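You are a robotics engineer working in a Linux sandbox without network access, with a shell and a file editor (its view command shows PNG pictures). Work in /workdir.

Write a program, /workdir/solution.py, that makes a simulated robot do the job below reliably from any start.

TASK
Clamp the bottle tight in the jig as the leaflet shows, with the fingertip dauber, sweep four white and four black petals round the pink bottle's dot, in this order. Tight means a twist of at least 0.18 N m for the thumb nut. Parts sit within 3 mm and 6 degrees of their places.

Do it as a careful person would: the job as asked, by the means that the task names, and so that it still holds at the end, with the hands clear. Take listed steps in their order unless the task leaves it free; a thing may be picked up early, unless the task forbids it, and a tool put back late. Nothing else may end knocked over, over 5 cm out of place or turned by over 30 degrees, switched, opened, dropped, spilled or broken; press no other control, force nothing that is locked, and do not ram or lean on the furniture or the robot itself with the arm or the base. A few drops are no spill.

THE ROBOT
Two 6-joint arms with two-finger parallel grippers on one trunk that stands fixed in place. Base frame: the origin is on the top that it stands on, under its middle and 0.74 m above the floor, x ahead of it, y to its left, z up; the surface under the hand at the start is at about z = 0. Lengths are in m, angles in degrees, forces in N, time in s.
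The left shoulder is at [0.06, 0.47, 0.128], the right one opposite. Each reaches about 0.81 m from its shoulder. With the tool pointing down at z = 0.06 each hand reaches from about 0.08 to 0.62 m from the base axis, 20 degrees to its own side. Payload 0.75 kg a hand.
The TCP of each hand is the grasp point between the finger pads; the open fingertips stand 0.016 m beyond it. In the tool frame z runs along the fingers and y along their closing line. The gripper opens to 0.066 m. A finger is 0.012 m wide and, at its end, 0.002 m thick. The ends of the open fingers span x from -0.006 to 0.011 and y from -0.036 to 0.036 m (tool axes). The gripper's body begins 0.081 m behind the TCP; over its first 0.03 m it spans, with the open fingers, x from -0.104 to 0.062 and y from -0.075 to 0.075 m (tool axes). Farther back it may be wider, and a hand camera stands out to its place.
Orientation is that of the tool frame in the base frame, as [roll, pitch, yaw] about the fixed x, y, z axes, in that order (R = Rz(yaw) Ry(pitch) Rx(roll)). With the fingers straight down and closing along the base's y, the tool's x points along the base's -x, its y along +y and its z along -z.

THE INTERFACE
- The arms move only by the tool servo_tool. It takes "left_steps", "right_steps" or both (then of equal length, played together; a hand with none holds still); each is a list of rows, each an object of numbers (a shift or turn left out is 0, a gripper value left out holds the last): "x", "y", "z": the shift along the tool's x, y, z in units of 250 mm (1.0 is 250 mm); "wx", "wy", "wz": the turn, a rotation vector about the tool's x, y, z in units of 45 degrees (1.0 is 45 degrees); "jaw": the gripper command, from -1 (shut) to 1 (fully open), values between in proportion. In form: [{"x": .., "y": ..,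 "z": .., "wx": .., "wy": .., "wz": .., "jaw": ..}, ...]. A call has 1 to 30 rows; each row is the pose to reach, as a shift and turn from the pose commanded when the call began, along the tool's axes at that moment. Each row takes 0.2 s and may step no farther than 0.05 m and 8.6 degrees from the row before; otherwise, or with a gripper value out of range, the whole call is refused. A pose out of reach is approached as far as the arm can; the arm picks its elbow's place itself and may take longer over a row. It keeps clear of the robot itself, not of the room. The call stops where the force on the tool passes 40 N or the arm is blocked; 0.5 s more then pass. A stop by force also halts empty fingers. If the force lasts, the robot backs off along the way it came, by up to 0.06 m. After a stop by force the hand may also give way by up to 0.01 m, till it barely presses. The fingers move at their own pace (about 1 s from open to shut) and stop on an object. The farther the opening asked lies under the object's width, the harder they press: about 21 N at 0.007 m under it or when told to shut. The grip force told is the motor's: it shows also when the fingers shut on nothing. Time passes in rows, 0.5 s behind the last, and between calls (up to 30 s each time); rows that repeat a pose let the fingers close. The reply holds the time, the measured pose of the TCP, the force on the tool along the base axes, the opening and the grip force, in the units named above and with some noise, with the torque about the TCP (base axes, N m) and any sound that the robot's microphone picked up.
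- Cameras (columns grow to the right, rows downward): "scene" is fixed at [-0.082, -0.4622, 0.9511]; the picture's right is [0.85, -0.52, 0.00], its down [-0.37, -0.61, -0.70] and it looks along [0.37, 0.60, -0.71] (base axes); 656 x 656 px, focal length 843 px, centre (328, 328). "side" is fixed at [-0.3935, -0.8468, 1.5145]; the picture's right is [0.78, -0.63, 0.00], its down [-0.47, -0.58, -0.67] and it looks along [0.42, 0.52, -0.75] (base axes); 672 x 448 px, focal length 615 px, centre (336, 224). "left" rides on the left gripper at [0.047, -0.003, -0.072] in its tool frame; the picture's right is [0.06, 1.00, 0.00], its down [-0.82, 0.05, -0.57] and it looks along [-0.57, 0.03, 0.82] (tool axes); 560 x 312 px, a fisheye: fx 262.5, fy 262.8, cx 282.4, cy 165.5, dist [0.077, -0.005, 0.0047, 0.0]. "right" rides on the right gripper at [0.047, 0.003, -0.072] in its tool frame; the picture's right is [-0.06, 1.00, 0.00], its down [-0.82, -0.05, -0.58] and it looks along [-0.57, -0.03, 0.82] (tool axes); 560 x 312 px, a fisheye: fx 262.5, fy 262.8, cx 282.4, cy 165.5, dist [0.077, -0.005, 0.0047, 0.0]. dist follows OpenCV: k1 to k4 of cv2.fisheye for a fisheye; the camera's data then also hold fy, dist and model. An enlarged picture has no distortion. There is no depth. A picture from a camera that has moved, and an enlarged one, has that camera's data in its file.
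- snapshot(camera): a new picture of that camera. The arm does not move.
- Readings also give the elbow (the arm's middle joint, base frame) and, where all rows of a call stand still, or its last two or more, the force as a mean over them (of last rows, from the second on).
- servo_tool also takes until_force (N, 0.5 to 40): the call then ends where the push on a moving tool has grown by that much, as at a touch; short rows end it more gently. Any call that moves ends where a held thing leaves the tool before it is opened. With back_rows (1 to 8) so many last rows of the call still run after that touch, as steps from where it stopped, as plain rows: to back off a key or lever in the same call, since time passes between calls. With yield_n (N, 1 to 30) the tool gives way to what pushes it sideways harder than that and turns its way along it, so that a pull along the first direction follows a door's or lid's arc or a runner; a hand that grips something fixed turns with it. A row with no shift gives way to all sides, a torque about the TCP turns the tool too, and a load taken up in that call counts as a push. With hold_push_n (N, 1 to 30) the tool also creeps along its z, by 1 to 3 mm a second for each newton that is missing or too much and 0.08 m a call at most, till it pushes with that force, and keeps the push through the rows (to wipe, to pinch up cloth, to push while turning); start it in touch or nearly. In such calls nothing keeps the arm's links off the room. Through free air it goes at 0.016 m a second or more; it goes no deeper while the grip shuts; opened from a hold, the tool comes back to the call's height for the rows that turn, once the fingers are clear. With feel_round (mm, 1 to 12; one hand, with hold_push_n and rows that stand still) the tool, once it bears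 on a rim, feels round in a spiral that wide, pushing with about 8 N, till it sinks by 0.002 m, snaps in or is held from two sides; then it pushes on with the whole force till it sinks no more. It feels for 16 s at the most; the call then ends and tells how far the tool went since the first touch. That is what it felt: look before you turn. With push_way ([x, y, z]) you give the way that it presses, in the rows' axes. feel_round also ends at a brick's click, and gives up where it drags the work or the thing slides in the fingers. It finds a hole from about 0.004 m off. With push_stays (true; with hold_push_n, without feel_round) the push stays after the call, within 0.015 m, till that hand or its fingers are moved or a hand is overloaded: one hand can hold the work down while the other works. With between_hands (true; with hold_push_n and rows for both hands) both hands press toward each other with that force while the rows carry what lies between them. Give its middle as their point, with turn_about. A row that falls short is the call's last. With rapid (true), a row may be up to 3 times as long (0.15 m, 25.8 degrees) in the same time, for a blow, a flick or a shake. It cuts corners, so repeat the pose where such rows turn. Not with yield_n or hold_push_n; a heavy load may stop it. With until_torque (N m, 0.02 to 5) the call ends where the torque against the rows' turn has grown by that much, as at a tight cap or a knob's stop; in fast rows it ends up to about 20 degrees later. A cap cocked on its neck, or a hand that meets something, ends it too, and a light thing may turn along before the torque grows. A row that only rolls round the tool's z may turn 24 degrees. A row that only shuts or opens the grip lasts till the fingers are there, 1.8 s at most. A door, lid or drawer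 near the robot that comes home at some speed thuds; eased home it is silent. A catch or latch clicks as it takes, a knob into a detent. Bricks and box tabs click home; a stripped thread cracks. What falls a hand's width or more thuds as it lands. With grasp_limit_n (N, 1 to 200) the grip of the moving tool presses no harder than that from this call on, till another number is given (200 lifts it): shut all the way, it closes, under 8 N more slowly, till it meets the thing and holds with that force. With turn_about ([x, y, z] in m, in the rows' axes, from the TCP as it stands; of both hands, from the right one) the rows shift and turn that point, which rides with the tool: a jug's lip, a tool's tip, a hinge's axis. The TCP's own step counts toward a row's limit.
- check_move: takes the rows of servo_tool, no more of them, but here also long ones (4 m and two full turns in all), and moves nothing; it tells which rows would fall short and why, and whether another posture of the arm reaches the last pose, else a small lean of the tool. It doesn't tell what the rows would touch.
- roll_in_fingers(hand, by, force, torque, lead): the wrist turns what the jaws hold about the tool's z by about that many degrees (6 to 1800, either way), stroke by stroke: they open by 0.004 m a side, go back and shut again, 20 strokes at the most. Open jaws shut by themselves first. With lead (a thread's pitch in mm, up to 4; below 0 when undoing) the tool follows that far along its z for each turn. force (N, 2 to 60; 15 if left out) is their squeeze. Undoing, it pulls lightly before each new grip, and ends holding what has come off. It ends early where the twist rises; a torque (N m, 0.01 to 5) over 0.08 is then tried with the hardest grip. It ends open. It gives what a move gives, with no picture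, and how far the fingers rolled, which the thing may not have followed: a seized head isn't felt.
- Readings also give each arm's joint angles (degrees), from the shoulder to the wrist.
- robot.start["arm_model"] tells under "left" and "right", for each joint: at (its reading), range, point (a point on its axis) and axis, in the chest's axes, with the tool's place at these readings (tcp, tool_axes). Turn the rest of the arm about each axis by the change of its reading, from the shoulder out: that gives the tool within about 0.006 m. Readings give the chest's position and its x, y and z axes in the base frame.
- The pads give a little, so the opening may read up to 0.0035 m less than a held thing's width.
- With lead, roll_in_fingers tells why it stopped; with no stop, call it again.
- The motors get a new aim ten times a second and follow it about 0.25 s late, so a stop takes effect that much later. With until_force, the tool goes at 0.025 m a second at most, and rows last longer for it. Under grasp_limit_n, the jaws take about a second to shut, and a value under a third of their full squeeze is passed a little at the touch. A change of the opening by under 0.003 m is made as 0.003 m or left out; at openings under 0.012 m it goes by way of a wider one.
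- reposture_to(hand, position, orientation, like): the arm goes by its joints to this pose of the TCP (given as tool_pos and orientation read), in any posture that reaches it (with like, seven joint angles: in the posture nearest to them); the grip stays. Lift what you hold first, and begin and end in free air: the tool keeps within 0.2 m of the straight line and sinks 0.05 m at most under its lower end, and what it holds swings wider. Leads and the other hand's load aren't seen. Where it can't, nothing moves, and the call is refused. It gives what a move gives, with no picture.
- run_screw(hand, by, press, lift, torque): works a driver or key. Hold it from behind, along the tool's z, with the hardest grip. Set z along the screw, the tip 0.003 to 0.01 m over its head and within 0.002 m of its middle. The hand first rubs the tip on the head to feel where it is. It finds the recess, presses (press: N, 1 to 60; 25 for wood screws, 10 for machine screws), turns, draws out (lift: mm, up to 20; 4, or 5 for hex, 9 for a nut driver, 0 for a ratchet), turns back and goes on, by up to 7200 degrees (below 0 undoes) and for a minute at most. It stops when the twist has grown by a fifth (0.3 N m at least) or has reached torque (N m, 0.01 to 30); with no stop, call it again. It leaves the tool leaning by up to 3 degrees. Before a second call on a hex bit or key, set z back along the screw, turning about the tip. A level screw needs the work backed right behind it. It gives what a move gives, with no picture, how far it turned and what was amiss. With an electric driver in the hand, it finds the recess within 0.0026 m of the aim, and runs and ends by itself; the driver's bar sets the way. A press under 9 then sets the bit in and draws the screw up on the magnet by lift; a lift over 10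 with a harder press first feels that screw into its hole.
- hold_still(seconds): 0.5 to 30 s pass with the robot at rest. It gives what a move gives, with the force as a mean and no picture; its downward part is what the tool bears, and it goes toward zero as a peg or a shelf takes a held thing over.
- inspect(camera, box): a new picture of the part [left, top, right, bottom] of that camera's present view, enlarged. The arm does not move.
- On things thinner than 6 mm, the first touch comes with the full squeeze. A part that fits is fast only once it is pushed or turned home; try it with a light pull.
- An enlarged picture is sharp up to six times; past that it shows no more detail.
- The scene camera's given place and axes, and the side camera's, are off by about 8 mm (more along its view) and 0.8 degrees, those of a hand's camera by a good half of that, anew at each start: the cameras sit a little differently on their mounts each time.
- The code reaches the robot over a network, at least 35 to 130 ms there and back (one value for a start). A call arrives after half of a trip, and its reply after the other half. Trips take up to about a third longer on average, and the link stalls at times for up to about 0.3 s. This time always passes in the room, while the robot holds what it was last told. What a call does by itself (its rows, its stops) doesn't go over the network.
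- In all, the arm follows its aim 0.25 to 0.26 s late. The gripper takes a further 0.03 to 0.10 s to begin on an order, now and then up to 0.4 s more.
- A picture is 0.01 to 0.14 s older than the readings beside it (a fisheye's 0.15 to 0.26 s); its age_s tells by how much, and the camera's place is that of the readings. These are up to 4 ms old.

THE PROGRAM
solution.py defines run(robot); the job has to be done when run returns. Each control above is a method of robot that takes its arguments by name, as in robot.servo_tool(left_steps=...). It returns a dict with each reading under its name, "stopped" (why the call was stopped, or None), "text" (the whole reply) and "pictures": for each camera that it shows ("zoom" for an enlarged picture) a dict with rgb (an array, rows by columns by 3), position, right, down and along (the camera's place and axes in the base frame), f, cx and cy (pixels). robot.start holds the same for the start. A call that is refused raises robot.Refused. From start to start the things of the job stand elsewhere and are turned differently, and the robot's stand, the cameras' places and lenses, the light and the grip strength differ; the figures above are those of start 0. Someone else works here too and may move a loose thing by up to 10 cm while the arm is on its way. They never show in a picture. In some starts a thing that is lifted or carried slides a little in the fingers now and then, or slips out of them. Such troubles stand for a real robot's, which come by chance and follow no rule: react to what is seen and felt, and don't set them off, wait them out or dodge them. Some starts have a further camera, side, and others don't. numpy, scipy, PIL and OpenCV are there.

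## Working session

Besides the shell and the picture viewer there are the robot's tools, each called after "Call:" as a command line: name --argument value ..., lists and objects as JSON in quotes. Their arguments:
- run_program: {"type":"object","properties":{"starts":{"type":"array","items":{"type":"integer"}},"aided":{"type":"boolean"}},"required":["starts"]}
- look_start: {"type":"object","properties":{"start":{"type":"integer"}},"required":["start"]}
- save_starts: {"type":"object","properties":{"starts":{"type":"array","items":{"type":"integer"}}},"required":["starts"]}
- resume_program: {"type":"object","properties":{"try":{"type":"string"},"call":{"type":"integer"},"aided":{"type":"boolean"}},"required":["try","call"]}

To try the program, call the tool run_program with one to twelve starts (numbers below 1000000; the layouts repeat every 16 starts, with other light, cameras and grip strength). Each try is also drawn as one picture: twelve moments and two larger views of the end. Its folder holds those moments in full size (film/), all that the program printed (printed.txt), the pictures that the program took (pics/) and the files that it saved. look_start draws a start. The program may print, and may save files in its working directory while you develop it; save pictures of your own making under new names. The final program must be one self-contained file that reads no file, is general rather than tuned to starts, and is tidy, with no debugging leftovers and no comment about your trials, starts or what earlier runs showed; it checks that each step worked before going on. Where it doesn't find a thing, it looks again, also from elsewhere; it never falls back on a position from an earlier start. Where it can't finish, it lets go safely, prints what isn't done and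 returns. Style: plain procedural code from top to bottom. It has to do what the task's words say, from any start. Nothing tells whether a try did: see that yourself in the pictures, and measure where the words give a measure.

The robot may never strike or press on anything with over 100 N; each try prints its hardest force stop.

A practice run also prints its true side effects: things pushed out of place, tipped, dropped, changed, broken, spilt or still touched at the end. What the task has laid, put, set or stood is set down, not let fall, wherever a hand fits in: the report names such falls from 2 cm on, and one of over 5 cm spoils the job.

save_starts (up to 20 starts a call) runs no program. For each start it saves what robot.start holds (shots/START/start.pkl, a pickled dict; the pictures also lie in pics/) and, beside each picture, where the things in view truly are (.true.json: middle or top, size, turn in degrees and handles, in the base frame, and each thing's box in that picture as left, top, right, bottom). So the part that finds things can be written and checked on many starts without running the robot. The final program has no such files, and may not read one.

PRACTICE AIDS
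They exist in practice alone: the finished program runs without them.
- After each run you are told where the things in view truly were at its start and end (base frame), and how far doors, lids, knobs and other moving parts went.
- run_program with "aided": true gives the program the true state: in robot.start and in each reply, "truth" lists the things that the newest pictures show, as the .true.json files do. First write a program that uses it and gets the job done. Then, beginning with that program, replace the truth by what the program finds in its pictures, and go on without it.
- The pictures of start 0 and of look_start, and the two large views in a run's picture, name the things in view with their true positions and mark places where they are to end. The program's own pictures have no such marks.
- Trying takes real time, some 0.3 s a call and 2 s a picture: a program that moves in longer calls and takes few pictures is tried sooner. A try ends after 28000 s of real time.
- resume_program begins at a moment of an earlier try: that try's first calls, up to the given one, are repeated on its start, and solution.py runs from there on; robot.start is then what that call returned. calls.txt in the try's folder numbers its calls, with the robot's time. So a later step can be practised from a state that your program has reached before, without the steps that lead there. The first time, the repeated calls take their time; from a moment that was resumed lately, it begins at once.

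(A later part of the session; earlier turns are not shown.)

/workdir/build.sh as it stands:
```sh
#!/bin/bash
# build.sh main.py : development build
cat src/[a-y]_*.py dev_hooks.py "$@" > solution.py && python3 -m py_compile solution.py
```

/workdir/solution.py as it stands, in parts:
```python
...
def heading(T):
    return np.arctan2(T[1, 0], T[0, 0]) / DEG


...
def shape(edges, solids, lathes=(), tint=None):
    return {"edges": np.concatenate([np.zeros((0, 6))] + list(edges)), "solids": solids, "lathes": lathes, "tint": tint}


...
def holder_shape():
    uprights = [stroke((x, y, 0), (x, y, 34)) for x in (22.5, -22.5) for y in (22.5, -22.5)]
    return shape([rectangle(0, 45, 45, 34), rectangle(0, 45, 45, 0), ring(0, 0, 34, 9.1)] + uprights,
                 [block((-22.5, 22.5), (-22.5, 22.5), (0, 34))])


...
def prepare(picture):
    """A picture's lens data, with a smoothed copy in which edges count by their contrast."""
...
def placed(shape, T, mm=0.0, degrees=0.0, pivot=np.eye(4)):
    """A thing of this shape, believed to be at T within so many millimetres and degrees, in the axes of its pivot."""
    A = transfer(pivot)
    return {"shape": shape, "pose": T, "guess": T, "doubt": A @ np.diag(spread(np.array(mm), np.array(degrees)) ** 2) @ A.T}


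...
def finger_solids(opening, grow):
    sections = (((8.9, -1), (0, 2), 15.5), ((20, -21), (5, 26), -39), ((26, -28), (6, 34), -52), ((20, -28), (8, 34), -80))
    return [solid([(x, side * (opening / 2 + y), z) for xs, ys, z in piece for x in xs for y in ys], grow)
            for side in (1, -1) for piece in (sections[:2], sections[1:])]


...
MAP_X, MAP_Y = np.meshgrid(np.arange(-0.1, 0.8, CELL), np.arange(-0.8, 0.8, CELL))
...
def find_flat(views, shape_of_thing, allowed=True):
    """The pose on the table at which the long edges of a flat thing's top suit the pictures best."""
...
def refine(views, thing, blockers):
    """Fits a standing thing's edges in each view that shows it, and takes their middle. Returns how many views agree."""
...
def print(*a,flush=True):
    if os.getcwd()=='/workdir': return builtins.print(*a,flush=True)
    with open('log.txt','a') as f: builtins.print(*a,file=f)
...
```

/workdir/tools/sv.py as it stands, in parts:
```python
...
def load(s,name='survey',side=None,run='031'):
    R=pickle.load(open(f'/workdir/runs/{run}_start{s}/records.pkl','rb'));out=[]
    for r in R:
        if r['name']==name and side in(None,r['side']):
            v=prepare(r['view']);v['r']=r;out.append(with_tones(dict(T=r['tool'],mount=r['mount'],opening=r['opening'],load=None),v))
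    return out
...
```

```bash
cd /workdir; cat src/g_find.py src/g_survey.py src/i_nuts.py dev_hooks.py
```

```text
# ---------------------------------------------------------------- finding the jig and calibrating on it

CELL = 0.003
MAP_X, MAP_Y = np.meshgrid(np.arange(-0.1, 0.8, CELL), np.arange(-0.8, 0.8, CELL))


def shown_at(view, image, points):
    """An image's values where these points of the room lie in its view, and which of them it shows."""
    points = carry(inv(view["camera"]), points)
    pixels = project(view, points)
    return sample(image, pixels), in_frame(view, pixels) & (unit(points)[..., 2] > 0.4) & (sample(view["open"], pixels) > 0)


def level(z):
    return np.stack([MAP_X, MAP_Y, np.full_like(MAP_X, z)], -1)


def share(views, images, points):
    """The mean of the images' values at points, over the views that show them; a lone view counts less."""
    values, shown = map(np.array, zip(*[shown_at(view, image, points) for view, image in zip(views, images)]))
    return (values * shown).sum(0) / (shown.sum(0) + 0.3)


def find_flat(views, shape_of_thing, allowed=True):
    """The pose on the table at which the long edges of a flat thing's top suit the pictures best."""
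    heights, counts = np.unique(shape_of_thing["edges"][:, 2], return_counts=True)
    edges = shape_of_thing["edges"][shape_of_thing["edges"][:, 2] == heights[counts.argmax()]][::4]
    laid_out = [shown_at(view, view["image"], level(edges[0, 2])) for view in views]
    maps = sum(edge_maps({"image": image}, 1) * shown for image, shown in laid_out) / (sum(shown for _, shown in laid_out) + 0.3)
    border = int(np.linalg.norm(edges[:, :2], axis=1).max() / CELL) + 2
    maps = np.pad(np.float32(maps * allowed), ((0, 0), (border, border), (border, border)))
    rows, columns = MAP_X.shape
    results = []
    for yaw in range(0, 360, 2):
        R = turn("z", yaw)[:3, :3]
        cells, along = np.round(edges[:, :3] @ R.T / CELL).astype(int) + border, edges[:, 3:] @ R.T
        bins = np.round(np.arctan2(-along[:, 0], along[:, 1]) * 8 / np.pi).astype(int) % 8
        merit = sum(maps[k, v:v + rows, u:u + columns] for k, (u, v, _) in zip(bins, cells))
        best = np.unravel_index(merit.argmax(), merit.shape)
        results.append((merit[best], shift(MAP_X[best], MAP_Y[best]) @ turn("z", yaw)))
    return max(results, key=lambda result: result[0])[1]


def find_jig(robot):
    """The jig as one of the fixed cameras shows it."""
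    for camera in [name for name in ("scene", "side") if name in robot.start["pictures"]] * 2:
        view = prepare(robot.snapshot(camera=camera)["pictures"][camera])
        jig = placed(jig_shape(), find_flat([view], jig_shape()), (30, 30, 0), (0, 0, 3))
        fit([view], view["told"], [jig], doubt=np.diag(spread(8, 0.8) ** 2))
        debug("jig by", camera, jig["match"], jig["pose"][:3, 3] / MM, heading(jig["pose"]))
        if jig["match"] > 0.55:
            return placed(jig["shape"], jig["pose"])
    raise Failed("the jig was not found")


def jig_views(arm, room):
    """Joint angles at which the hand is above the jig and sees many of its edges, each with their number."""
    jig, lens, rng, views = room["jig"], prepare(arm["robot"].start["pictures"][arm["side"]]), np.random.default_rng(0), []
    for _ in range(250):
        point = carry(jig["pose"], [0, rng.uniform(-0.15, 0.15), 0.018])
        bearing = np.arctan2(*(point - arm["foot"])[1::-1]) / DEG
        tool = aimed(arm, point, rng.uniform(0.24, 0.36), bearing + rng.uniform(-120, 120), rng.uniform(-25, 25))
        tool = pose(tool[:3, 3]) @ turn("z", bearing) @ turn("y", rng.uniform(-15, 10)) @ turn("z", -bearing) @ pose(R=tool[:3, :3])
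        above = carry(inv(jig["pose"]), tool[:3, 3])
        angles = angles_for(arm, tool) if abs(above[0]) < 0.11 and above[2] > 0.18 else None
        if angles is not None and angles[1] > -12:
            count = len(visible_edges(lens, tool @ arm["mount"], jig, own_blockers(arm, tool)))
            if count > 330:
                views.append((angles, count))
    return views


def calibrate_on_jig(arm, room):
    """Looks at the jig from many postures, each as unlike the earlier ones as can be."""
    views, visited = jig_views(arm, room), []
    debug(len(views), "jig views")
    while views and len(visited) < 14 and len(arm["sightings"]) < 7:
        if arm["sightings"]:
            merits = [min(np.linalg.norm((angles - other) * [1, 1, 1, 1, 1, 0.4]) for other in visited)
                      for angles, _ in views]
        else:
            merits = [count for _, count in views]
        angles, _ = views.pop(int(np.argmax(merits)))
        for station in find_way(arm, room, angles):
            swing(arm, station)
        if not visited:
            find_mount(arm)
        visited.append(angles)
        view = snapshot(arm)
        sight_jig(arm, room, view, wide_search=True)
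        record("calib", arm, view)
    debug("errors", arm["errors"])
    if len(arm["sightings"]) < 4:
        raise Failed("the %s camera does not make out the jig" % arm["side"])

# ---------------------------------------------------------------- surveying the table

# Places to look from: degrees inward from straight ahead of an arm's foot, distance from it, and the hand's lean.
NEAR_FAN = ((82, 0.27, 25), (62, 0.27, 25), (42, 0.27, 25), (22, 0.27, 25), (2, 0.27, 25))
FAR_FAN = ((5, 0.39, 10), (16, 0.4, -10), (28, 0.41, 10), (42, 0.41, -10), (52, 0.42, 10))


def blot(view, image, thing):
    """Clears the pixels of an image that a thing takes up in the view."""
    for body in thing["shape"]["solids"]:
        pixels = project(view, carry(inv(view["camera"]) @ thing["pose"], skin([body], 5)))
        cv2.fillConvexPoly(image, cv2.convexHull(pixels.round().astype(np.int32)), 0)


def with_tones(arm, view):
    """Adds to a hand camera's view where it truly was, what the hand hides, and its colours beside the wood's."""
    view["camera"], view["blockers"] = hand_pose(arm) @ arm["mount"], own_blockers(arm, hand_pose(arm))
    for blocker in view["blockers"]:
        blot(view, view["open"], blocker)
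    tones = view["image"] @ np.float32([[1 / 3, 1, 0], [1 / 3, -1, 1], [1 / 3, 0, -1]])
    warm = (view["open"] > 0) & (tones[..., 2] > 0) & (np.abs(tones[..., 1] + tones[..., 2] - 0.6) < 0.3)
    view["tones"] = tones - np.median(tones[warm], 0)
    return view


def of_colour(view, colour):
    """How surely, from 0 to 1, each pixel lies within a colour's ranges."""
    low, high = np.float32(colour).T
    return np.clip(0.5 + np.minimum(view["tones"] - low, high - view["tones"]) / np.float32([0.2, 0.06, 0.06]), 0, 1).min(-1)


def look_round(arm, room, fan, aside=0.0):
    """Views of the table from a fan of high places; aside, in degrees, gives other places than the usual ones."""
    views, inward = [], -np.sign(arm["foot"][1])
    for bearing, radius, lean in fan:
        place = pose(arm["foot"] + arm["errors"][10:] * MM) @ turn("z", inward * (bearing + aside))
        travel(arm, room, place @ shift(radius, 0, 0.25) @ turn("z", -2 * inward * aside) @ turn("y", lean) @ DOWN)
        view = snapshot(arm)
        sight_jig(arm, room, view)
        views.append(with_tones(arm, view))
        record("survey", arm, views[-1], jig=room["jig"]["pose"], foot=arm["foot"])
    return views


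def find_walls(views):
    """The cards that lean at the back of the table and the wall at its left, from where the wood ends in something pale."""
    paper, wood = (share(views, [of_colour(view, colour) for view in views], level(0)) for colour in (PAPER, WOOD))
    votes = paper - 3 * (wood > 0.5)
    back, left = (np.cumsum(np.flip(votes, axis), axis) for axis in (1, 0))
    walled = left.max(0) > 20
    wall = np.median(MAP_Y[::-1, 0][left.argmax(0)][walled]) / MM if walled.sum() > 30 else 900.0
    solids = [block((-600, 1000), (wall - margin, 1000), (z, 1000)) for margin, z in ((0, -10), (47, 250))]
    ys = MAP_Y[:, 0] / MM
    feet = np.where((back.max(1) > 5) & (ys < wall - 10), MAP_X[0, ::-1][back.argmax(1)], MAP_X.max()) / MM
    feet, first = grey_opening(median_filter(feet, 9), 61), 0
    for k in range(8, len(feet)):
        if k == len(feet) - 1 or (k - first >= 8 and np.ptp(feet[first:k + 1]) > 7):
            foot = feet[first:k].min() - 2
            solids.append(solid([(x, y, z) for x, z in ((foot, 0), (foot + 65, 280), (1000, 0), (1000, 280))
                                 for y in (ys[first] - 3, ys[k] + 3)]))
            first = k
    return [placed(shape([], solids), np.eye(4))]


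def refine(views, thing, blockers):
    """Fits a standing thing's edges in each view that shows it, and takes their middle. Returns how many views agree."""
    poses = []
    for view in views:
        camera, hiding = view["camera"], view["blockers"] + blockers
        seen = placed(thing["shape"], thing["pose"], (7, 7, 0), (1, 1, 5))
        facing_eye = ~hidden(camera[:3, 3], carry(seen["pose"], outline(seen, camera[:3, 3])[:, :3]), [seen])
        if len(visible_edges(view, camera, seen, hiding)) > 0.7 * facing_eye.sum():
            if locate(view, camera, [seen], hiding)["match"] > 0.75:
                poses.append(to_vector(inv(thing["pose"]) @ seen["pose"]))
    if not poses:
        return 0
    middle = np.median(poses, 0)
    thing["pose"] = thing["pose"] @ from_vector(middle * [1, 1, 0, 0, 0, 1])
    return (np.linalg.norm((poses - middle)[:, :3], axis=1) < 4 * MM).sum()


def covers(thing, points, margin):
    """Which points lie over a thing, within a margin."""
    corners = np.concatenate([body["corners"] for body in thing["shape"]["solids"]])[:, :2]
    points = carry(inv(thing["pose"]), points)[..., :2]
    return ((points > corners.min(0) - margin) & (points < corners.max(0) + margin)).all(-1)


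def find_rack(arm, room, views):
    rack = placed(rack_shape(), find_flat(views, rack_shape(), open_table(arm, room)))
    return [rack] if refine(views, rack, []) else []


def open_table(arm, room):
    """The cells of the map that are ahead of the robot and within an arm's reach, and neither on the jig nor behind a wall."""
    cells = level(0.001)
    away = np.linalg.norm(cells - arm["foot"] - arm["errors"][10:] * MM, axis=-1)
    free = ~covers(room["jig"], cells, 0.004) & (MAP_X > 0.03) & (np.hypot(MAP_X, MAP_Y) > 0.1) & (away > 0.115) & (away < 0.65)
    for body in room["walls"][0]["shape"]["solids"]:
        free &= (cells @ body["planes"][:, :3].T + body["planes"][:, 3]).max(-1) > 0
    return free


def find_parts(arm, room, views, sort, count):
    """Up to so many upright parts of a sort: the places where the views agree on its colour and on its edges."""
    images = [of_colour(view, sort["colour"]) for view in views]
    points = sort["skin"][np.random.default_rng(0).permutation(len(sort["skin"]))[:70]]
    size, table, found = np.linalg.norm(points[:, :2], axis=1).max(), open_table(arm, room), []
    for (view, image), part in product(zip(views, images), room["parts"]):
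        if part["kind"] is sort:
            blot(view, image, part)

    def merit(tries, _=None):
        return share(views, images, points @ tries[:, :3, :3].transpose(0, 2, 1) + tries[:, None, :3, 3]).mean(1)

    while len(found) < count + 6 and sum(score > 0.75 for score, _ in found) < count:
        evidence = share(views, images, level(sort["height"] + np.percentile(points[:, 2], 70)))
        evidence = (cv2.GaussianBlur(evidence, (0, 0), 1.5) - cv2.GaussianBlur(evidence, (0, 0), size / CELL + 3)) * table
        cell = np.unravel_index(evidence.argmax(), evidence.shape)
        if evidence[cell] < 0.15:
            break
        T = climb(shift(MAP_X[cell], MAP_Y[cell], sort["height"]), np.diag([size / 2, size / 2, 0, 0, 0, 2]) ** 2, merit, 700)
        if any(covers(rack, T[:3, 3], 0) for rack in room["racks"]):
            T = shift(z=RACK_FLOOR * MM) @ T
        part = {**placed(sort["shape"], T), "kind": sort}
        agreeing = refine(views, part, room["parts"]) if merit(T[None])[0] > 0.3 else 0
        found.append((merit(T[None])[0] + (0.1 * min(agreeing, 3) if agreeing else -0.18), part))
        debug("   ", sort["name"], where(room, part["pose"])[[0, 1, 2, 5]], "peak %.2f colour %.2f" % (evidence[cell], merit(T[None])[0]), "views", agreeing)
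        table &= ~covers(part, level(0), 0.005) & (np.hypot(MAP_X - MAP_X[cell], MAP_Y - MAP_Y[cell]) > 0.015)
        for view, image in zip(views, images):
            blot(view, image, part)
    return [part for score, part in sorted(found, key=lambda entry: -entry[0])[:count] if score > 0.5]


def find_paints(views, middle, reach):
    """The palette's big white and big black blob of paint within reach of a place, or None."""
    x, y = np.meshgrid(*[np.arange(-reach, reach, MM) + centre for centre in middle[:2]])
    cells, peaks = np.stack([x, y, np.full_like(x, 12 * MM)], -1), []
    for colour, radius in ((WHITE, 9.5), (BLACK, 7)):
        seen = share(views, [of_colour(view, colour) for view in views], cells)
        round_spot = cv2.GaussianBlur(seen, (0, 0), 0.6 * radius) - cv2.GaussianBlur(seen, (0, 0), 1.2 * radius)
        tops = (round_spot == cv2.dilate(round_spot, np.ones((11, 11)))) & (round_spot > 0.12)
        peaks.append(list(zip(round_spot[tops], cells[tops])))
    pairs = [(white * black, {"white": a, "black": b}) for (white, a), (black, b) in product(*peaks)
             if 0.044 < np.linalg.norm(a - b) < 0.058 and white * black > 0.07]
    debug("    paints", [(round(float(v), 3), p["white"][:2] / MM, p["black"][:2] / MM) for v, p in sorted(pairs, key=lambda pair: -pair[0])[:3]])
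    return max(pairs, key=lambda pair: pair[0])[1] if pairs else None


def find_loose(arm, room, fan, needed, views=()):
    """Finds anew the needed parts that are not on the jig; where some are missing, looks from other places too.

    Returns the views.
    """
    kept = [part for part in room["parts"] if part is arm["load"] or covers(room["jig"], part["pose"][:3, 3], 0)
            or not any(part["kind"] is sort for sort, _ in needed)]
    views = list(views)
    for aside in (0, 10):
        if aside or not views:
            views += look_round(arm, room, fan, aside)
        room["parts"], missing = list(kept), 0
        for sort, count in needed:
            count -= sum(part["kind"] is sort for part in kept)
            found = find_parts(arm, room, views, sort, count) if count else []
            room["parts"] += found
            missing += count - len(found)
        if not missing:
            break
    return views


def loose(room, sort):
    """The parts of a sort that are not yet fitted."""
    parts = [part for part in room["parts"] if part["kind"] is sort and not part.get("fitted")]
    if not parts:
        raise Failed("the %s is not found" % sort["name"])
    return parts


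def forget(room, part):
    room["parts"] = [other for other in room["parts"] if other is not part]

# ---------------------------------------------------------------- the thumb nuts

WRIST_END = 160.0      # degrees either way; the last joint's angle falls as the tool turns clockwise
NUT_SEAT = 106.0
TIGHT, FIRM = 0.25, 0.32      # twists as read, in N m: the wrist's own friction adds about 0.05 to the nut's


def roll(arm, degrees, **options):
    """Turns the tool about its own axis, clockwise as seen from behind."""
    count = int(abs(degrees) / 23) + 1
    return play(arm, [{"wz": float(degrees * k / count / 45)} for k in range(1, count + 1)], **options)


def twist(arm):
    return -arm["read"][:3, 2] @ arm["reply"][arm["side"] + "_moment"]


def over_nut(arm, nut, off_axis=0.0):
    """The upright tool, turned as it is now, with its fingertips beside a nut's rim."""
    turned_nut = pose(nut["pose"][:3, 3]) @ turn("z", heading(hand_pose(arm)))
    return turned_nut @ grip_pose(3.9 - off_axis, 5.5, 0)


def regrip(arm, room, nut, wrist, off_axis=0.0):
    """Opens the fingers round a nut on its stud, turns the wrist back to this angle and takes hold again."""
    set_opening(arm, 42, 2)
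    settle(arm, over_nut(arm, nut), (2, 2, 2), 1.5)
    roll(arm, arm["angles"][5] - wrist)
    height = nut["pose"][2, 3]
    if not sight_part(arm, room, nut, snapshot(arm), 2, 0):
        raise Failed("the thumb nut is not seen on its stud")
    nut["pose"][2, 3] = (2 * height + nut["pose"][2, 3]) / 3
    settle(arm, over_nut(arm, nut, off_axis), (1, 1, 1.2), 1.0)
    set_opening(arm, 0, 2)
    if not 23 < arm["opening"] < 31:
        raise Failed("the fingers missed the thumb nut")


def come_to_nut(arm, room, nut):
    set_opening(arm, 42, 2)
    tool = min((nut["pose"] @ turn("z", yaw) @ grip_pose(3.9, 5.5, 0) for yaw in yaws_of(nut)),
               key=lambda T: crampedness(arm, room, obstacles(arm, room, nut), T, 42))
    travel(arm, room, shift(z=0.04) @ tool)
    view = snapshot(arm)
    sight_jig(arm, room, view)
    if not sight_part(arm, room, nut, view, 2, 0):
        raise Failed("the thumb nut is not seen on its stud")
    settle(arm, shift(z=0.02) @ over_nut(arm, nut), (1.5, 1.5, 4), 1.0)
    glide(arm, over_nut(arm, nut), 8)


def run_down(arm, room, nut):
    """Turns a nut down its stud, stroke by stroke, until it bears on the clamp bar."""
    for _ in range(14):
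        regrip(arm, room, nut, WRIST_END)
        stopped = roll(arm, arm["angles"][5] + WRIST_END, hold_push_n=3, until_torque=0.08)["stopped"]
        lower = nut["pose"][2, 3] - 1.25 * MM * (WRIST_END - arm["angles"][5]) / 360
        nut["pose"][2, 3] = max(lower, (NUT_SEAT - 0.5) * MM)
        debug("stroke to", arm["angles"][5], stopped, lower / MM, arm["reply"]["t"]);truth(arm["robot"], "nut")
        if stopped and lower < (NUT_SEAT + 3) * MM:
            return
    raise Failed("a thumb nut does not run down its stud")


def tighten(arm, room, nut):
    """Turns a nut on in small steps until the twist is firm, or is tight and the fingers give."""
    for attempt in range(4):
        regrip(arm, room, nut, float(np.clip(arm["angles"][5], -90, WRIST_END)), 2.5)
        twists = [0.0]
        while len(twists) < 12 and np.mean(twists[-2:]) < FIRM:
            roll(arm, 3 if twists[-1] > 0.12 else 5)
            twists.append(twist(arm))
        debug("twists", np.array(twists));truth(arm["robot"], "nut")
        if np.convolve(twists, [0.5, 0.5]).max() >= (TIGHT if attempt else FIRM):
            return
    raise Failed("a thumb nut does not get tight")


def fasten(arm, room, nut):
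    """Runs a nut down its stud, unless it is down already, and tightens it."""
    come_to_nut(arm, room, nut)
    if not nut.get("down"):
        run_down(arm, room, nut)
        nut["down"] = True
    tighten(arm, room, nut)
    set_opening(arm, 42, 2)
    draw_back(arm, (STUD_TOP + 25) * MM)

import pickle
np.set_printoptions(precision=2,suppress=True,linewidth=200)
TRACE=[];RECORDS=[];KEPT=[0]
import builtins,os
def print(*a,flush=True):
    if os.getcwd()=='/workdir': return builtins.print(*a,flush=True)
    with open('log.txt','a') as f: builtins.print(*a,file=f)
def debug(*a): print(*a)
def show(v): return np.r_[v[:3]/MM,v[3:]/DEG]
def gap(A,B): return show(to_vector(inv(A)@B))
def draw(view,camera,things,blockers=(),scale=2,col=(255,0,0)):
    im=cv2.resize(view['rgb'],None,fx=scale,fy=scale,interpolation=cv2.INTER_CUBIC)
    for t in things:
        e=visible_edges(view,camera,t,list(things)+list(blockers))
        if not len(e): continue
        px,n=traces(view,inv(camera)@t['pose'],e)
        o,s=nearest_steps(view,px,n,2,t["shape"].get("tint"))
        for p,oo,ss in zip((px+0.5)*scale-0.5,o,s):
            cv2.circle(im,(int(round(p[0]*16)),int(round(p[1]*16))),12,(0,255,0) if abs(oo)<1.2 and ss>0.055 else col,-1,cv2.LINE_AA,4)
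    return im
def keep(name,view,camera,things,blockers=()):
    KEPT[0]+=1
    cv2.imwrite('k%03d_%s.jpg'%(KEPT[0],name),draw(view,camera,things,blockers,2 if view.get('model')=='fisheye' else 1)[...,::-1])
    print('   [k%03d]'%KEPT[0])
def record(name,arm,view,**more):
    RECORDS.append(dict(name=name,side=arm['side'],view={k:x for k,x in view.items() if k not in("image","tones","open","blockers")},tool=hand_pose(arm),mount=arm['mount'],angles=arm['angles'],read=arm['read'],opening=arm['opening'],errors=arm['errors'],**more))
def dump():
    pickle.dump(RECORDS,open('records.pkl','wb'));np.savetxt('trace.txt',np.array(TRACE),'%.2f')
class Counter:
    def __init__(s,r): s.r=r; s.n=0; s.start=r.start; s.Refused=r.Refused
    def __getattr__(s,k):
        f=getattr(s.r,k)
        def g(**kw):
            s.n+=1; return f(**kw)
        return g
def save_state(name,robot,**state):
    def strip(o):
        return {k:(None if k in('robot','reply') else v) for k,v in o.items()} if isinstance(o,dict) and 'robot' in o else o
    pickle.dump({'n':robot.n,**{k:strip(v) for k,v in state.items()}},open('state_%s.pkl'%name,'wb'))
    print('STATE',name,'after call',robot.n,flush=True)
def load_state(path,robot):
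    st=pickle.load(open(path,'rb'));kinds={k['name']:k for k in(SADDLE,STOP,REST,BOTTLE,BAR,NUT,HOLDER,HANDLE)}
    robot.n=st.get('n',273)
    for v in st.values():
        if isinstance(v,dict) and 'robot' in v: v['robot']=robot;note(v,robot.hold_still(seconds=0.5))
    for p in st['room']['parts']:
        p['kind']=kinds.get(p['kind']['name'],p['kind']);p['shape']=p['kind']['shape']
    return st
def refresh(room):
    room['jig']['shape']=jig_shape()
    for f in room['fixtures']+room['walls']: f['shape'].setdefault('tint',None)
STATE={}
def mark(step,arguments,attempt):
    robot=STATE['robot'];k=STATE['k']=STATE.get('k',0)+1
    name=step.__name__+''.join(' '+(a['name'] if isinstance(a,dict) and 'name' in a else str(a) if isinstance(a,(str,int,float)) or (isinstance(a,tuple) and not isinstance(a[0],tuple)) else '') for a in arguments)
    print('=====',k,name,'attempt',attempt,'call',robot.n,'t',max(STATE[s]['reply']['t'] for s in('left','right')))
    def strip(o): return {k:(None if k in('robot','reply') else v) for k,v in o.items()}
    pickle.dump({'n':robot.n,'left':strip(STATE['left']),'right':strip(STATE['right']),'room':STATE['room']},open('state_%02d.pkl'%k,'wb'))
def finish(robot):
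    print('===== END call',robot.n,'t',max(STATE[s]['reply']['t'] for s in('left','right')));dump()
def resume(robot,path):
    robot=Counter(robot);st=pickle.load(open(path,'rb'))
    kinds={(k['name'],len(k['skin'])):k for k in(SADDLE,STOP,REST,BOTTLE,BAR,NUT,HOLDER,HANDLE,DAUBER)}
    robot.n=st['n']
    for s in('left','right'): st[s]['robot']=robot
    reply=robot.hold_still(seconds=0.5)
    for s in('left','right'): note(st[s],reply)
    for p in st['room']['parts']:
        p['kind']=kinds[p['kind']['name'],len(p['kind']['skin'])];p['shape']=p['kind']['shape']
    for t in [st['room']['jig']]: t.setdefault('doubt',np.zeros((6,6)))
    STATE.update(robot=robot,left=st['left'],right=st['right'],room=st['room'])
    return robot,st['left'],st['right'],st['room']
```

```bash
cd /workdir; cat src/h_handle.py; cat tools/common.py; cat sum.sh; cat step.sh
```

```text
# ---------------------------------------------------------------- taking a part

RESTAGING = 15      # what it costs, in a grasp's plan, to set a part down once more
HOPELESS = 90       # the cost from which on a grasp is not tried
SPARE = 12          # how much wider than a part the fingers open, in millimetres


def grip_pose(x, z, pitch, tips=TIPS, across=0):
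    """The tool in the frame of a part that it holds; unless it is turned across, its camera is on the part's +x side."""
    return shift(x * MM, 0, z * MM) @ turn("z", 180 + across) @ turn("y", pitch) @ DOWN @ inv(tips)


def crampedness(arm, room, things, tool, opening):
    """A cost for working at a tool pose: it grows as room runs out there, just above it and on the way in."""
    way = [angles_for(arm, T) for T in (tool, shift(z=0.025) @ tool, tool @ shift(z=-0.04))]
    if any(angles is None for angles in way):
        return np.inf
    room_left, wrist = clearance(arm, room, np.array(way), things, opening).min() / MM, abs(way[0][5])
    return 3 * max(10 - room_left, 0) + 10 * max(3 - room_left, 0) + wrist / 100 + max(wrist - 155, 0) / 2


def yaws_of(part):
    return range(0, 360, 30) if part["kind"] is NUT else (0, 180)


def best_turn(arm, room, part, place, grip, opening):
    """The cost of putting a part in its place with this grip, and the turn of the part that keeps it lowest."""
    things = obstacles(arm, room, part)
    return min((crampedness(arm, room, things, place @ turn("z", yaw) @ grip, opening), yaw) for yaw in yaws_of(part))


def plan_grasp(arm, room, part, place):
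    """Chooses how to take a part so that there is room for the hand here and, if possible, at its place.

    Turns the part's frame to suit. Returns the plan's cost, the part, the grip and the width that it closes on.
    """
    grips, things = part["kind"]["grips"], obstacles(arm, room, part)
    rolls = (0,) if part["pose"][2, 3] > 2 * MM else (0, 8, -8, 15, -15, 22, -22, 28, -28)
    choices = sorted((k * 1.5 + abs(pitch) * 0.2 + abs(roll) * 0.6, k, pitch, roll)
                     for k, pitch, roll in product(range(len(grips)), (0, 10, -10, 20, -20, 30, -30), rolls))
    best, put_costs = (HOPELESS, 0, None, 0), {}
    for cost, k, pitch, roll in choices:
        if cost > best[0]:
            break
        x, z, across, width = grips[k]
        grip = grip_pose(x, z, pitch, across=across) @ TIPS @ turn("x", roll) @ inv(TIPS)
        if not roll and (k, pitch) not in put_costs:
            put_costs[k, pitch] = min(best_turn(arm, room, part, place, grip, width + SPARE)[0], 2 * RESTAGING)
        cost += RESTAGING if roll else put_costs[k, pitch]
        for yaw in yaws_of(part) if cost < best[0] else ():
            total = cost + crampedness(arm, room, things, part["pose"] @ turn("z", yaw) @ grip, width + SPARE)
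            if total < best[0]:
                best = total, yaw, grip, width
                chosen = k, pitch, roll  # debug
    cost, yaw, grip, width = best
    debug("grasp", where(room, part["pose"])[[0, 1, 5]], "%.1f" % cost, yaw, chosen if cost < HOPELESS else None)
    part["pose"] = part["pose"] @ turn("z", yaw)
    return cost, part, grip, width


def come_to_part(arm, room, parts, place):
    """Brings the open hand over the handiest of these parts. Returns the part, the grip and the width that it closes on."""
    for _ in range(3):
        cost, part, grip, width = min((plan_grasp(arm, room, part, place) for part in parts), key=lambda plan: plan[0])
        if cost >= HOPELESS:
            raise Failed("there is no room to take the " + part["kind"]["name"])
        set_opening(arm, width + SPARE, 4)
        travel(arm, room, part["pose"] @ grip @ shift(z=-0.06))
        view = snapshot(arm)
        if sight_part(arm, room, part, view):
            return part, grip, width
        if not sight_part(arm, room, part, view, 18, 25):
            break
    forget(room, part)
    raise Failed("the %s is not where it was" % part["kind"]["name"])


def rise_clear(arm, room):
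    """Raises the hand until it, or what it holds, is clear of everything."""
    for _ in range(8):
        points = carry(hand_pose(arm), cargo_of(arm) if arm["load"] else hand_skin(round(arm["opening"])))
        if points[:, 2].min() > (0.02 if arm["load"] else 0.11) and distance_to(obstacles(arm, room), points[None])[0] > 0.006:
            return
        glide(arm, shift(z=0.02) @ hand_pose(arm), 8, rest=0)
        if arm["load"]:
            sight_load(arm, room, snapshot(arm))


def take(arm, room, parts, place):
    """Takes up the handiest of these parts, and measures how it sits in the fingers."""
    part, grip, width = come_to_part(arm, room, parts, place)
    name = part["kind"]["name"]
    settle(arm, part["pose"] @ grip @ shift(z=-0.06), (2, 1.5, 5), 1.0)
    glide(arm, part["pose"] @ grip @ shift(z=-0.012), 10)
    if not sight_part(arm, room, part, snapshot(arm), 2, 2):
        raise Failed("the %s is not where it was" % name)
    settle(arm, part["pose"] @ grip @ shift(z=-0.012), (2, 1.5, 5), 1.0)
    glide(arm, part["pose"] @ grip, 10)
    settle(arm, part["pose"] @ grip, (1.0, 1.0, 1.5), 1.0)
    debug("settled", gap(part["pose"] @ grip, hand_pose(arm)))
    if np.linalg.norm(to_vector(inv(part["pose"] @ grip) @ hand_pose(arm))[:3]) > 5 * MM:
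        raise Failed("the hand does not get to the " + name)
    arm["grip"] = inv(hand_pose(arm)) @ part["pose"]
    set_opening(arm, 0, 3)
    debug("closed", arm["opening"], arm["reply"][arm["side"] + "_grip_force"])
    if not width - 5 < arm["opening"] < width + 6:
        raise Failed("the fingers missed the " + name)
    arm["load"] = part
    sight_load(arm, room, snapshot(arm))
    glide(arm, shift(z=0.03) @ hand_pose(arm), 8)
    sight_load(arm, room, snapshot(arm))
    rise_clear(arm, room)


# ---------------------------------------------------------------- setting a part down

BEARING = 8.0      # the upward force that shows a part to bear on something; the joints' friction reads as half of it


def off_place(arm, place):
    """How far the held part is from a place, in that place's axes."""
    return to_vector(inv(place) @ hand_pose(arm) @ arm["grip"])


def ease_down(arm, place, guided):
    """Lowers the held part toward a place in small steps that also mend its line, until it bears on something.

    From so many millimetres above the place on, it is guided by its slot or stud and has some play.
    """
    play_in_slot, last = spread(1.2, 1.0), np.inf
    for count in range(160):
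        off = off_place(arm, place)
        stalled = off[2] > last - 0.4 * MM
        if arm["force"][2] > (BEARING if stalled else BEARING + 5) or off[2] < -2.5 * MM:
            break
        if off[2] < (guided - 3) * MM:
            stray = off - off.clip(-play_in_slot, play_in_slot)
            down = 2.0 * MM if np.abs(stray[:2]).max() < 0.7 * MM else 0.7 * MM
        else:
            stray = off
            down = 1.5 * MM if np.abs(off[:2]).max() < 0.5 * MM else 0.4 * MM
        before = arm['force'] @ place[:3, :3]  # debug
        aim, last = off - stray * [0.5, 0.5, 0, 0.6, 0.6, 0.6] - [0, 0, down, 0, 0, 0], off[2]
        glide(arm, place @ from_vector(aim) @ inv(arm["grip"]), rest=0)
        TRACE.append(np.r_[count, show(off), down / MM, before, arm['force'] @ place[:3, :3], show(off_place(arm, place))[2]])  # debug
    debug("eased", count, show(off), arm["force"])


def push_down(arm, force, rows, **options):
    play(arm, [{}] * rows, hold_push_n=force, push_way=(-hand_pose(arm)[2, :3]).tolist(), **options)


def draw_back(arm, height):
    """Draws the fingers back along their length until their tips are above a height."""
    for _ in range(4):
        tips = hand_pose(arm) @ TIPS
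        if tips[2, 3] < height:
            glide(arm, hand_pose(arm) @ shift(z=(height + 0.008 - tips[2, 3]) / tips[2, 2]), 12)


def let_go(arm, spare=SPARE + 1):
    """Opens the fingers and draws them back until they are clear of the part."""
    part, arm["load"] = arm["load"], None
    part["pose"] = hand_pose(arm) @ arm["grip"]
    set_opening(arm, arm["opening"] + spare, 3)
    draw_back(arm, carry(part["pose"], part["kind"]["skin"])[:, 2].max() + 0.02)


def free_spot(arm, room):
    """The roomiest place on the table near by where the held part can stand and be taken from straight above."""
    part, here = arm["load"], hand_pose(arm)[:3, 3]
    things, opening = obstacles(arm, room), round(arm["opening"]) + 30
    spots = np.array([pose(arm["foot"]) @ turn("z", bearing) @ shift(radius) @ turn("z", yaw) for bearing, radius, yaw
                      in product(range(-85, 10, 6), np.arange(0.22, 0.37, 0.02), range(0, 360, 45))])
    clouds = [np.concatenate([carry(spot, part["kind"]["skin"]), carry(spot @ inv(arm["grip"]), hand_skin(opening)[::4])])
              for spot in spots]
    merits = distance_to(things + room["walls"], np.array(clouds)) - 0.03 * np.linalg.norm(spots[:, :3, 3] - here, axis=1)
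    upright = grip_pose(*part["kind"]["grips"][0][:2], 0)
    return min(spots[np.argsort(-merits)[:40]], key=lambda spot: sum(
        crampedness(arm, room, things, spot @ grip, opening) for grip in (inv(arm["grip"]), upright)))


def set_aside(arm, room):
    """Stands the held part on a free spot of the table."""
    part, spot = arm["load"], free_spot(arm, room)
    debug("set aside at", where(room, spot))
    travel(arm, room, shift(z=0.03) @ spot @ inv(arm["grip"]))
    for height in (0.02, 0.006):
        sight_load(arm, room, snapshot(arm))
        settle(arm, shift(z=height) @ spot, (4, 4, 2), 1.0, point=arm["grip"])
    push_down(arm, 3, 8)
    debug("down", show(off_place(arm, spot)))
    let_go(arm)
    part["pose"] = shift(*part["pose"][:2, 3]) @ turn("z", heading(part["pose"]))


def fetch(arm, room, sort, place):
    """Takes a part of a sort with a grip that suits its place, if need be by way of a free spot.

    Returns the part's turn at that place.
    """
    parts = loose(room, sort)
    for _ in range(3):
        if not arm["load"]:
            take(arm, room, parts, place)
        parts = [arm["load"]]
        cost, yaw = best_turn(arm, room, arm["load"], place, inv(arm["grip"]), arm["opening"] + SPARE)
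        debug("fetched", cost, arm["grip"][:3, 2], arm["grip"][:3, 3] / MM)
        if cost < 2 * RESTAGING and abs(arm["grip"][1, 2]) < np.sin(7 * DEG):
            return turn("z", yaw)
        set_aside(arm, room)
    raise Failed("the hand gets no good hold of the " + sort["name"])


# ---------------------------------------------------------------- putting a part into the jig

def look_at_both(arm, room):
    """Measures the held part and the jig in one picture."""
    view = snapshot(arm)
    sight_load(arm, room, view)
    sight_jig(arm, room, view)
    keep("both", view, hand_pose(arm) @ arm["mount"], [room["jig"]], own_blockers(arm, hand_pose(arm)) + [p for p in room["parts"] if p is not arm["load"]])


def look_at_seated(arm, room, part):
    """Measures a part that the hand has let go of, if need be from higher up."""
    for mm in (2, 4, 8):
        view = snapshot(arm)
        sight_jig(arm, room, view)
        if sight_part(arm, room, part, view, mm, mm, mm / 2, askew=True):
            return
        glide(arm, shift(z=0.02) @ hand_pose(arm))
    forget(room, part)
    raise Failed("the %s is not seen in its place" % part["kind"]["name"])


def is_seated(off):
    """Whether a part that is so far off its place sits in it; the limits leave a margin for what the camera may be off."""
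    return np.linalg.norm(off[:2]) < 2.5 * MM and off[2] < 4.5 * MM and np.linalg.norm(off[3:]) < 5 * DEG


def put_in(arm, room, place, mouth):
    """Lowers the held part into its place in the jig, whose slot or stud begins mouth millimetres higher.

    Where the part bears on the rim, it feels round for its way in; failing that, it is lifted off and lined up again.
    """
    part, guided = arm["load"], min(mouth, SHANK_TOP - place[2, 3] / MM)
    travel(arm, room, shift(z=(mouth + 22) * MM) @ place @ inv(arm["grip"]))
    for _ in range(4):
        look_at_both(arm, room)
        settle(arm, shift(z=(mouth + 7) * MM) @ place, point=arm["grip"])
        look_at_both(arm, room)
        ease_down(arm, place, guided)
        if off_place(arm, place)[2] > 3 * MM:
            push_down(arm, 3, 5, feel_round=3)
            debug("felt", show(off_place(arm, place)), arm["force"], arm["reply"]["stopped"])
            ease_down(arm, place, guided)
        look_at_both(arm, room)
        debug("seen", show(off_place(arm, place)))
        if is_seated(off_place(arm, place)):
            let_go(arm)
            part["pose"] = place
            return
        glide(arm, shift(z=(mouth + 18) * MM - off_place(arm, place)[2]) @ hand_pose(arm), 5)
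    raise Failed("the %s does not go into its place" % part["kind"]["name"])


def fit_part(arm, room, sort, seat, mouth):
    """Puts a part of a sort on its seat in the jig, unless it is there already, and sees that it sits. Returns the part."""
    place = room["jig"]["pose"] @ pose(np.array(seat) * MM)
    part = min(loose(room, sort), key=lambda part: np.linalg.norm(part["pose"][:2, 3] - place[:2, 3]))
    if not arm["load"] and np.linalg.norm(part["pose"][:2, 3] - place[:2, 3]) < 0.015:
        grip = grip_pose(*sort["grips"][0][:2], 0)
        part["pose"] = place = place @ turn("z", best_turn(arm, room, part, place, grip, arm["opening"])[1])
        travel(arm, room, place @ grip @ shift(z=-0.07))
        look_at_seated(arm, room, part)
    if arm["load"] or not is_seated(to_vector(inv(place) @ part["pose"])):
        place = place @ fetch(arm, room, sort, place)
        part = arm["load"]
        part["pose"] = place      # should it leave the fingers, it is first looked for there
        put_in(arm, room, place, mouth)
        look_at_seated(arm, room, part)
    debug("SEATED", sort["name"], gap(place, part["pose"]))
    if not is_seated(to_vector(inv(place) @ part["pose"])):
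        raise Failed("the %s does not sit right" % sort["name"])
    part["fitted"] = True
    return part


# ---------------------------------------------------------------- the bottle

CORNER = shift(8.5 * MM, 0, 15 * MM)   # the fingertips' corner, about which the pinched bottle swivels
NECK_PINCH = -28.0
AXIS = 72.5                            # the height of the bottle's axis in the jig
REBOUND = 3.5 * MM                     # how far the bottle goes back after a pull toward its neck


def laid(jig, tilt):
    """The bottle's pose when it lies on the far saddle with its neck raised by so many degrees."""
    forward_by = 0.6 * max(tilt - 7, 0)
    return (jig["pose"] @ shift(0, (forward_by - 111) * MM, (AXIS + tilt / 15) * MM) @ turn("z", -90) @ turn("y", tilt)
            @ shift(-111 * MM))


def pinched_at(arm):
    """The place (x, z) of the fingertips' corner on the held bottle, in millimetres."""
    return (inv(arm["grip"]) @ CORNER)[[0, 2], 3] / MM


def pinch_neck(arm, bottle, grip):
    settle(arm, bottle["pose"] @ grip, (1.5, 1.0, 1.5), 1.0)
    set_opening(arm, 0, 3)
    debug("closed", arm["opening"])
    if not 36 < arm["opening"] < 56:
        raise Failed("the fingers missed the bottle's neck")
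    arm["load"], arm["grip"] = bottle, inv(hand_pose(arm)) @ bottle["pose"]


def take_bottle(arm, room, bottle):
    """The body is wider than the grip: the leaning hand pinches the neck, whose end then bears on the palm."""
    grip = grip_pose(NECK_PINCH, 0, 45, CORNER)
    set_opening(arm, FULL_OPENING, 4)
    travel(arm, room, shift(z=0.08) @ bottle["pose"] @ grip)
    for rise, mm in ((0.03, 6), (0.006, 3)):
        view = snapshot(arm)
        sight_jig(arm, room, view)
        if not sight_part(arm, room, bottle, view, mm, mm / 2):
            raise Failed("the bottle is not where it was")
        glide(arm, shift(z=rise) @ bottle["pose"] @ grip, 10)
    pinch_neck(arm, bottle, grip)
    arm["grip"] = inv(grip_pose(NECK_PINCH - 1.5, 0, 58, CORNER))
    glide(arm, shift(z=0.075) @ bottle["pose"] @ shift(0.008) @ grip, 6)
    debug("lifted", arm["opening"])
    glide(arm, shift(z=0.13) @ bottle["pose"] @ shift(0.008) @ grip, 8)
    sight_load(arm, room, snapshot(arm))
    debug("held", arm["opening"], pinched_at(arm))


def lay_bottle(arm, room):
    """Sets the bottle's base into the far saddle, then lowers its neck while the hand comes upright."""
    jig, bottle = room["jig"], arm["load"]
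    bottle["pose"] = laid(jig, 0)      # should it leave the fingers, it is first looked for there
    glide(arm, shift(z=0.035) @ laid(jig, 20) @ inv(arm["grip"]), 12)
    look_at_both(arm, room)
    settle(arm, shift(z=0.012) @ laid(jig, 20), (2, 2, 3), 1.0, point=arm["grip"])
    debug("over", show(off_place(arm, laid(jig, 20))), arm["opening"], pinched_at(arm))
    pinch, pitch = pinched_at(arm), np.arcsin(arm["grip"][2, 0]) / DEG
    path = [laid(jig, 20 - 11 * s ** 1.5) @ grip_pose(*pinch, pitch + (18 - pitch) * s, CORNER) for s in np.linspace(0, 1, 20)]
    follow(arm, inv(hand_pose(arm)) @ np.array([shift(z=0.008) @ path[0], shift(z=0.004) @ path[0]] + path))
    arm["grip"] = inv(grip_pose(*pinch, 18, CORNER))
    for tilt, ahead in ((7, 0), (3.5, 1.5), (0.8, 2)):
        look_at_both(arm, room)
        debug("low", tilt, show(off_place(arm, laid(jig, 0))), arm["opening"], pinched_at(arm))
        grip = grip_pose(*pinched_at(arm), 8 + tilt, CORNER)
        settle(arm, laid(jig, tilt) @ shift(-ahead * MM) @ grip @ CORNER, (1, 1, 2), 1.5, tries=8, point=CORNER)
        arm["grip"] = inv(grip)
    debug("down", show(off_place(arm, laid(jig, 0))), arm["opening"], arm["force"])
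    push_down(arm, 3, 5)
    debug("pushed", show(off_place(arm, laid(jig, 0))), arm["opening"])
    let_go(arm, 15)
    bottle["pose"] = laid(jig, 0)


def sight_laid_bottle(arm, room, bottle):
    """Looks across the jig at the bottle, which may also lie aslant. Returns how far it is from its place."""
    place = laid(room["jig"], 0)
    travel(arm, room, aimed(arm, carry(place, [-0.1, 0, 0]), 0.2, heading(room["jig"]["pose"]) + 180, 10))
    view = snapshot(arm)
    sight_jig(arm, room, view)
    bottle["pose"] = place
    if not sight_part(arm, room, bottle, view, 5, 0.5, 0.3, 0.7, askew=True):
        forget(room, bottle)
        raise Failed("the bottle is not seen in the jig")
    return to_vector(inv(place) @ bottle["pose"])


def centre_bottle(arm, room, bottle):
    """Slides the bottle along its saddles until it lies midway between the end stops."""
    place, grip, beyond = laid(room["jig"], 0), grip_pose(-50, 0, -8, CORNER), {True: REBOUND, False: 0.0}
    pulled = None
    for _ in range(6):
        off = sight_laid_bottle(arm, room, bottle)
        debug("bottle off", show(off), beyond);truth(arm["robot"], "pink")
        if abs(off[0]) < 1.6 * MM and is_seated(off) and abs(off[4]) < 2 * DEG:
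            return
        if pulled is not None:
            beyond[pulled] = np.clip(beyond[pulled] + 0.7 * (off[0] if pulled else -off[0]), -MM, 6 * MM)
        pulled = bool(off[0] > 0)
        set_opening(arm, 58, 2)
        travel(arm, room, bottle["pose"] @ grip @ shift(z=-0.055))
        sight_jig(arm, room, snapshot(arm))
        glide(arm, bottle["pose"] @ grip, 8)
        pinch_neck(arm, bottle, grip)
        goal = place @ shift(-beyond[True] if pulled else beyond[False]) @ inv(arm["grip"]) @ CORNER
        held = hand_pose(arm) @ CORNER
        settle(arm, pose(np.r_[goal[:2, 3], held[2, 3]], held[:3, :3]), (0.7, 2, 3), 3, tries=8, point=CORNER)
        if held[2, 3] - goal[2, 3] > 3 * MM:
            push_down(arm, 3, 12)
        debug("slid", show(off_place(arm, place)), arm["force"])
        let_go(arm, 15)
    raise Failed("the bottle does not lie midway between the end stops")


def fit_bottle(arm, room):
    """Lays the bottle into the saddles and the neck rest, unless it lies there already, and centres it."""
    bottle = loose(room, BOTTLE)[0]
    if not arm["load"] and not covers(room["jig"], bottle["pose"][:3, 3], 0):
        take_bottle(arm, room, bottle)
    if arm["load"]:
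        lay_bottle(arm, room)
    centre_bottle(arm, room, bottle)
    bottle["fitted"] = True

NAMES={'bottle saddle':SADDLE,'end stop':STOP,'neck rest':REST,'clamp bar':BAR,'thumb nut':NUT,'pink bottle':BOTTLE}
TRUE_JIG=shift(0.275,0.11)
def truth_room(robot,room):
    F=room['jig']['pose']@inv(TRUE_JIG)
    room['parts']=[]
    for t in robot.start['truth']:
        if t['name'] in NAMES:
            k=NAMES[t['name']]
            T=shift(t['centre'][0],t['centre'][1],t['foot_top_z'][0])@turn('z',t['yaw']+90) if k is not BOTTLE else shift(*t['centre'])@turn('z',-90)
            room['parts'].append({**placed(k['shape'],F@T),'kind':k})
    room['fixtures']=[room['jig'],placed(rack_shape(),F@shift(0.43,0.41))]
    room['walls']=[placed(shape([],[block((-600,900),(622,900),(-10,900)),block((-600,900),(575,900),(250,900)),solid([(x,y,z) for x,z in((530,0),(610,270),(900,0),(900,270)) for y in(-600,340)]),solid([(x,y,z) for x,z in((580,0),(630,270),(900,0),(900,270)) for y in(340,700)])]),F)]
def survey_views(arm,room):
    for bearing,radius,lean in((-2,0.27,25),(-22,0.27,25),(-42,0.27,25),(-62,0.27,25),(-82,0.27,25),(-50,0.42,10),(-28,0.42,10),(-5,0.40,10)):
        T=pose(arm['foot']+arm['errors'][10:]*MM)@turn('z',bearing)@shift(radius,0,0.25)@turn('y',lean)@DOWN
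        travel(arm,room,T); record('survey',arm,snapshot(arm))
def where(room,T): return gap(room['jig']['pose'],T)
def truth(robot,name,camera='side'):
    if 'truth' not in robot.start: return
    p=robot.snapshot(camera=camera if camera in robot.start['pictures'] else 'scene');print('   TRUTH',[(t['centre'],t['yaw'],t['tilt']) for t in p['truth'] if name in t['name'] and (name!='nut' or t['centre'][2]>.02)])
#!/bin/bash
# sum.sh run : steps and troubles of each start
for d in $(ls -d runs/$1_start* | sort -t t -k3 -n); do echo "## $d"; awk '/^=====/{s=$2" "$3" "$4" "$5" "$6" "$7" "$8" "$9" "$10" "$11; sub(/attempt/,"a",s); last=$0} /^Trouble|^Stopped|^The bottle|^FAILED/{print "  ["s"] "$0} END{print "  "last}' $d/log.txt | cut -c1-200; tail -3 $d/printed.txt; done
#!/bin/bash
# step.sh rundir from [to] : log of steps
awk -v a=$2 -v b=${3:-$2} '/^=====/{on=($2>=a && $2<=b)} on' runs/$1/log.txt | awk '/^   \[k/{printf " %s",$1;next}{printf "\n%s",$0}' | sed 's/  */ /g; s/stopped in row [0-9]* (\w* hand): //; s/; the commanded pose is now the measured one//' | cut -c1-150; echo
```

```bash
cd /workdir; ./build.sh tools/common.py; cat > /tmp/t1.py <<'E'
import sys,pickle;sys.path.insert(0,'/workdir')
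import solution as S
from solution import *
import glob
R=pickle.load(open('runs/045_start10/records.pkl','rb'))
print([r['name'] for r in R])
st=pickle.load(open(sorted(glob.glob('runs/042_start10/state_*.pkl'))[-1],'rb'))
room=st['room'];arm=st['right']
print([(p['kind']['name'],p['pose'][:3,3]*1000) for p in room['parts']])
views=[]
for r in R:
    if r['name']=='survey':
        v=prepare(r['view']);v['camera']=r['tool']@r['mount'];v['blockers']=[placed(shape([],finger_solids(r['opening'],1.0)),r['tool'])]
        views.append(v)
print(len(views))
h=[p for p in room['parts'] if p['kind']['name']=="dauber's block"]
c=h[0]['pose'][:3,3] if h else np.array([0.43,-0.125,0])
import time;t=time.time()
T=find_flat(views[-5:],holder_shape(),np.hypot(MAP_X-c[0]-0.05,MAP_Y-c[1]-0.05)<0.16)
print(T[:3,3]*1000,heading(T),time.time()-t)
th=placed(holder_shape(),T);print(refine(views[-5:],th,[]),th['pose'][:3,3]*1000)
E
python3 /tmp/t1.py
```

```text
['d', 'h', 'h', 'h', 'h', 'survey', 'survey', 'survey', 'survey', 'survey']
[('bottle', array([286.42, 111.05,  72.7 ])), ('end stop', array([285.42, -42.1 ,   7.2 ])), ('end stop', array([286.91, 266.49,   7.67])), ('saddle', array([285.55,   7.12,   6.49])), ('saddle', array([286.03,  97.03,   6.13])), ('neck rest', array([287.43, 201.81,  18.49])), ('clamp bar', array([287.08, 202.21,  92.69])), ('thumb nut', array([251.43, 202.69, 105.38])), ('thumb nut', array([322.64, 201.95, 106.05])), ('dauber', array([ 441.23, -123.55,    3.94])), ("dauber's block", array([ 441.26, -123.59,   -0.06]))]
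5
[ 437. -125.    0.] 98.00000000000001 0.6445832252502441
2 [ 439.01 -121.82    0.  ]
```

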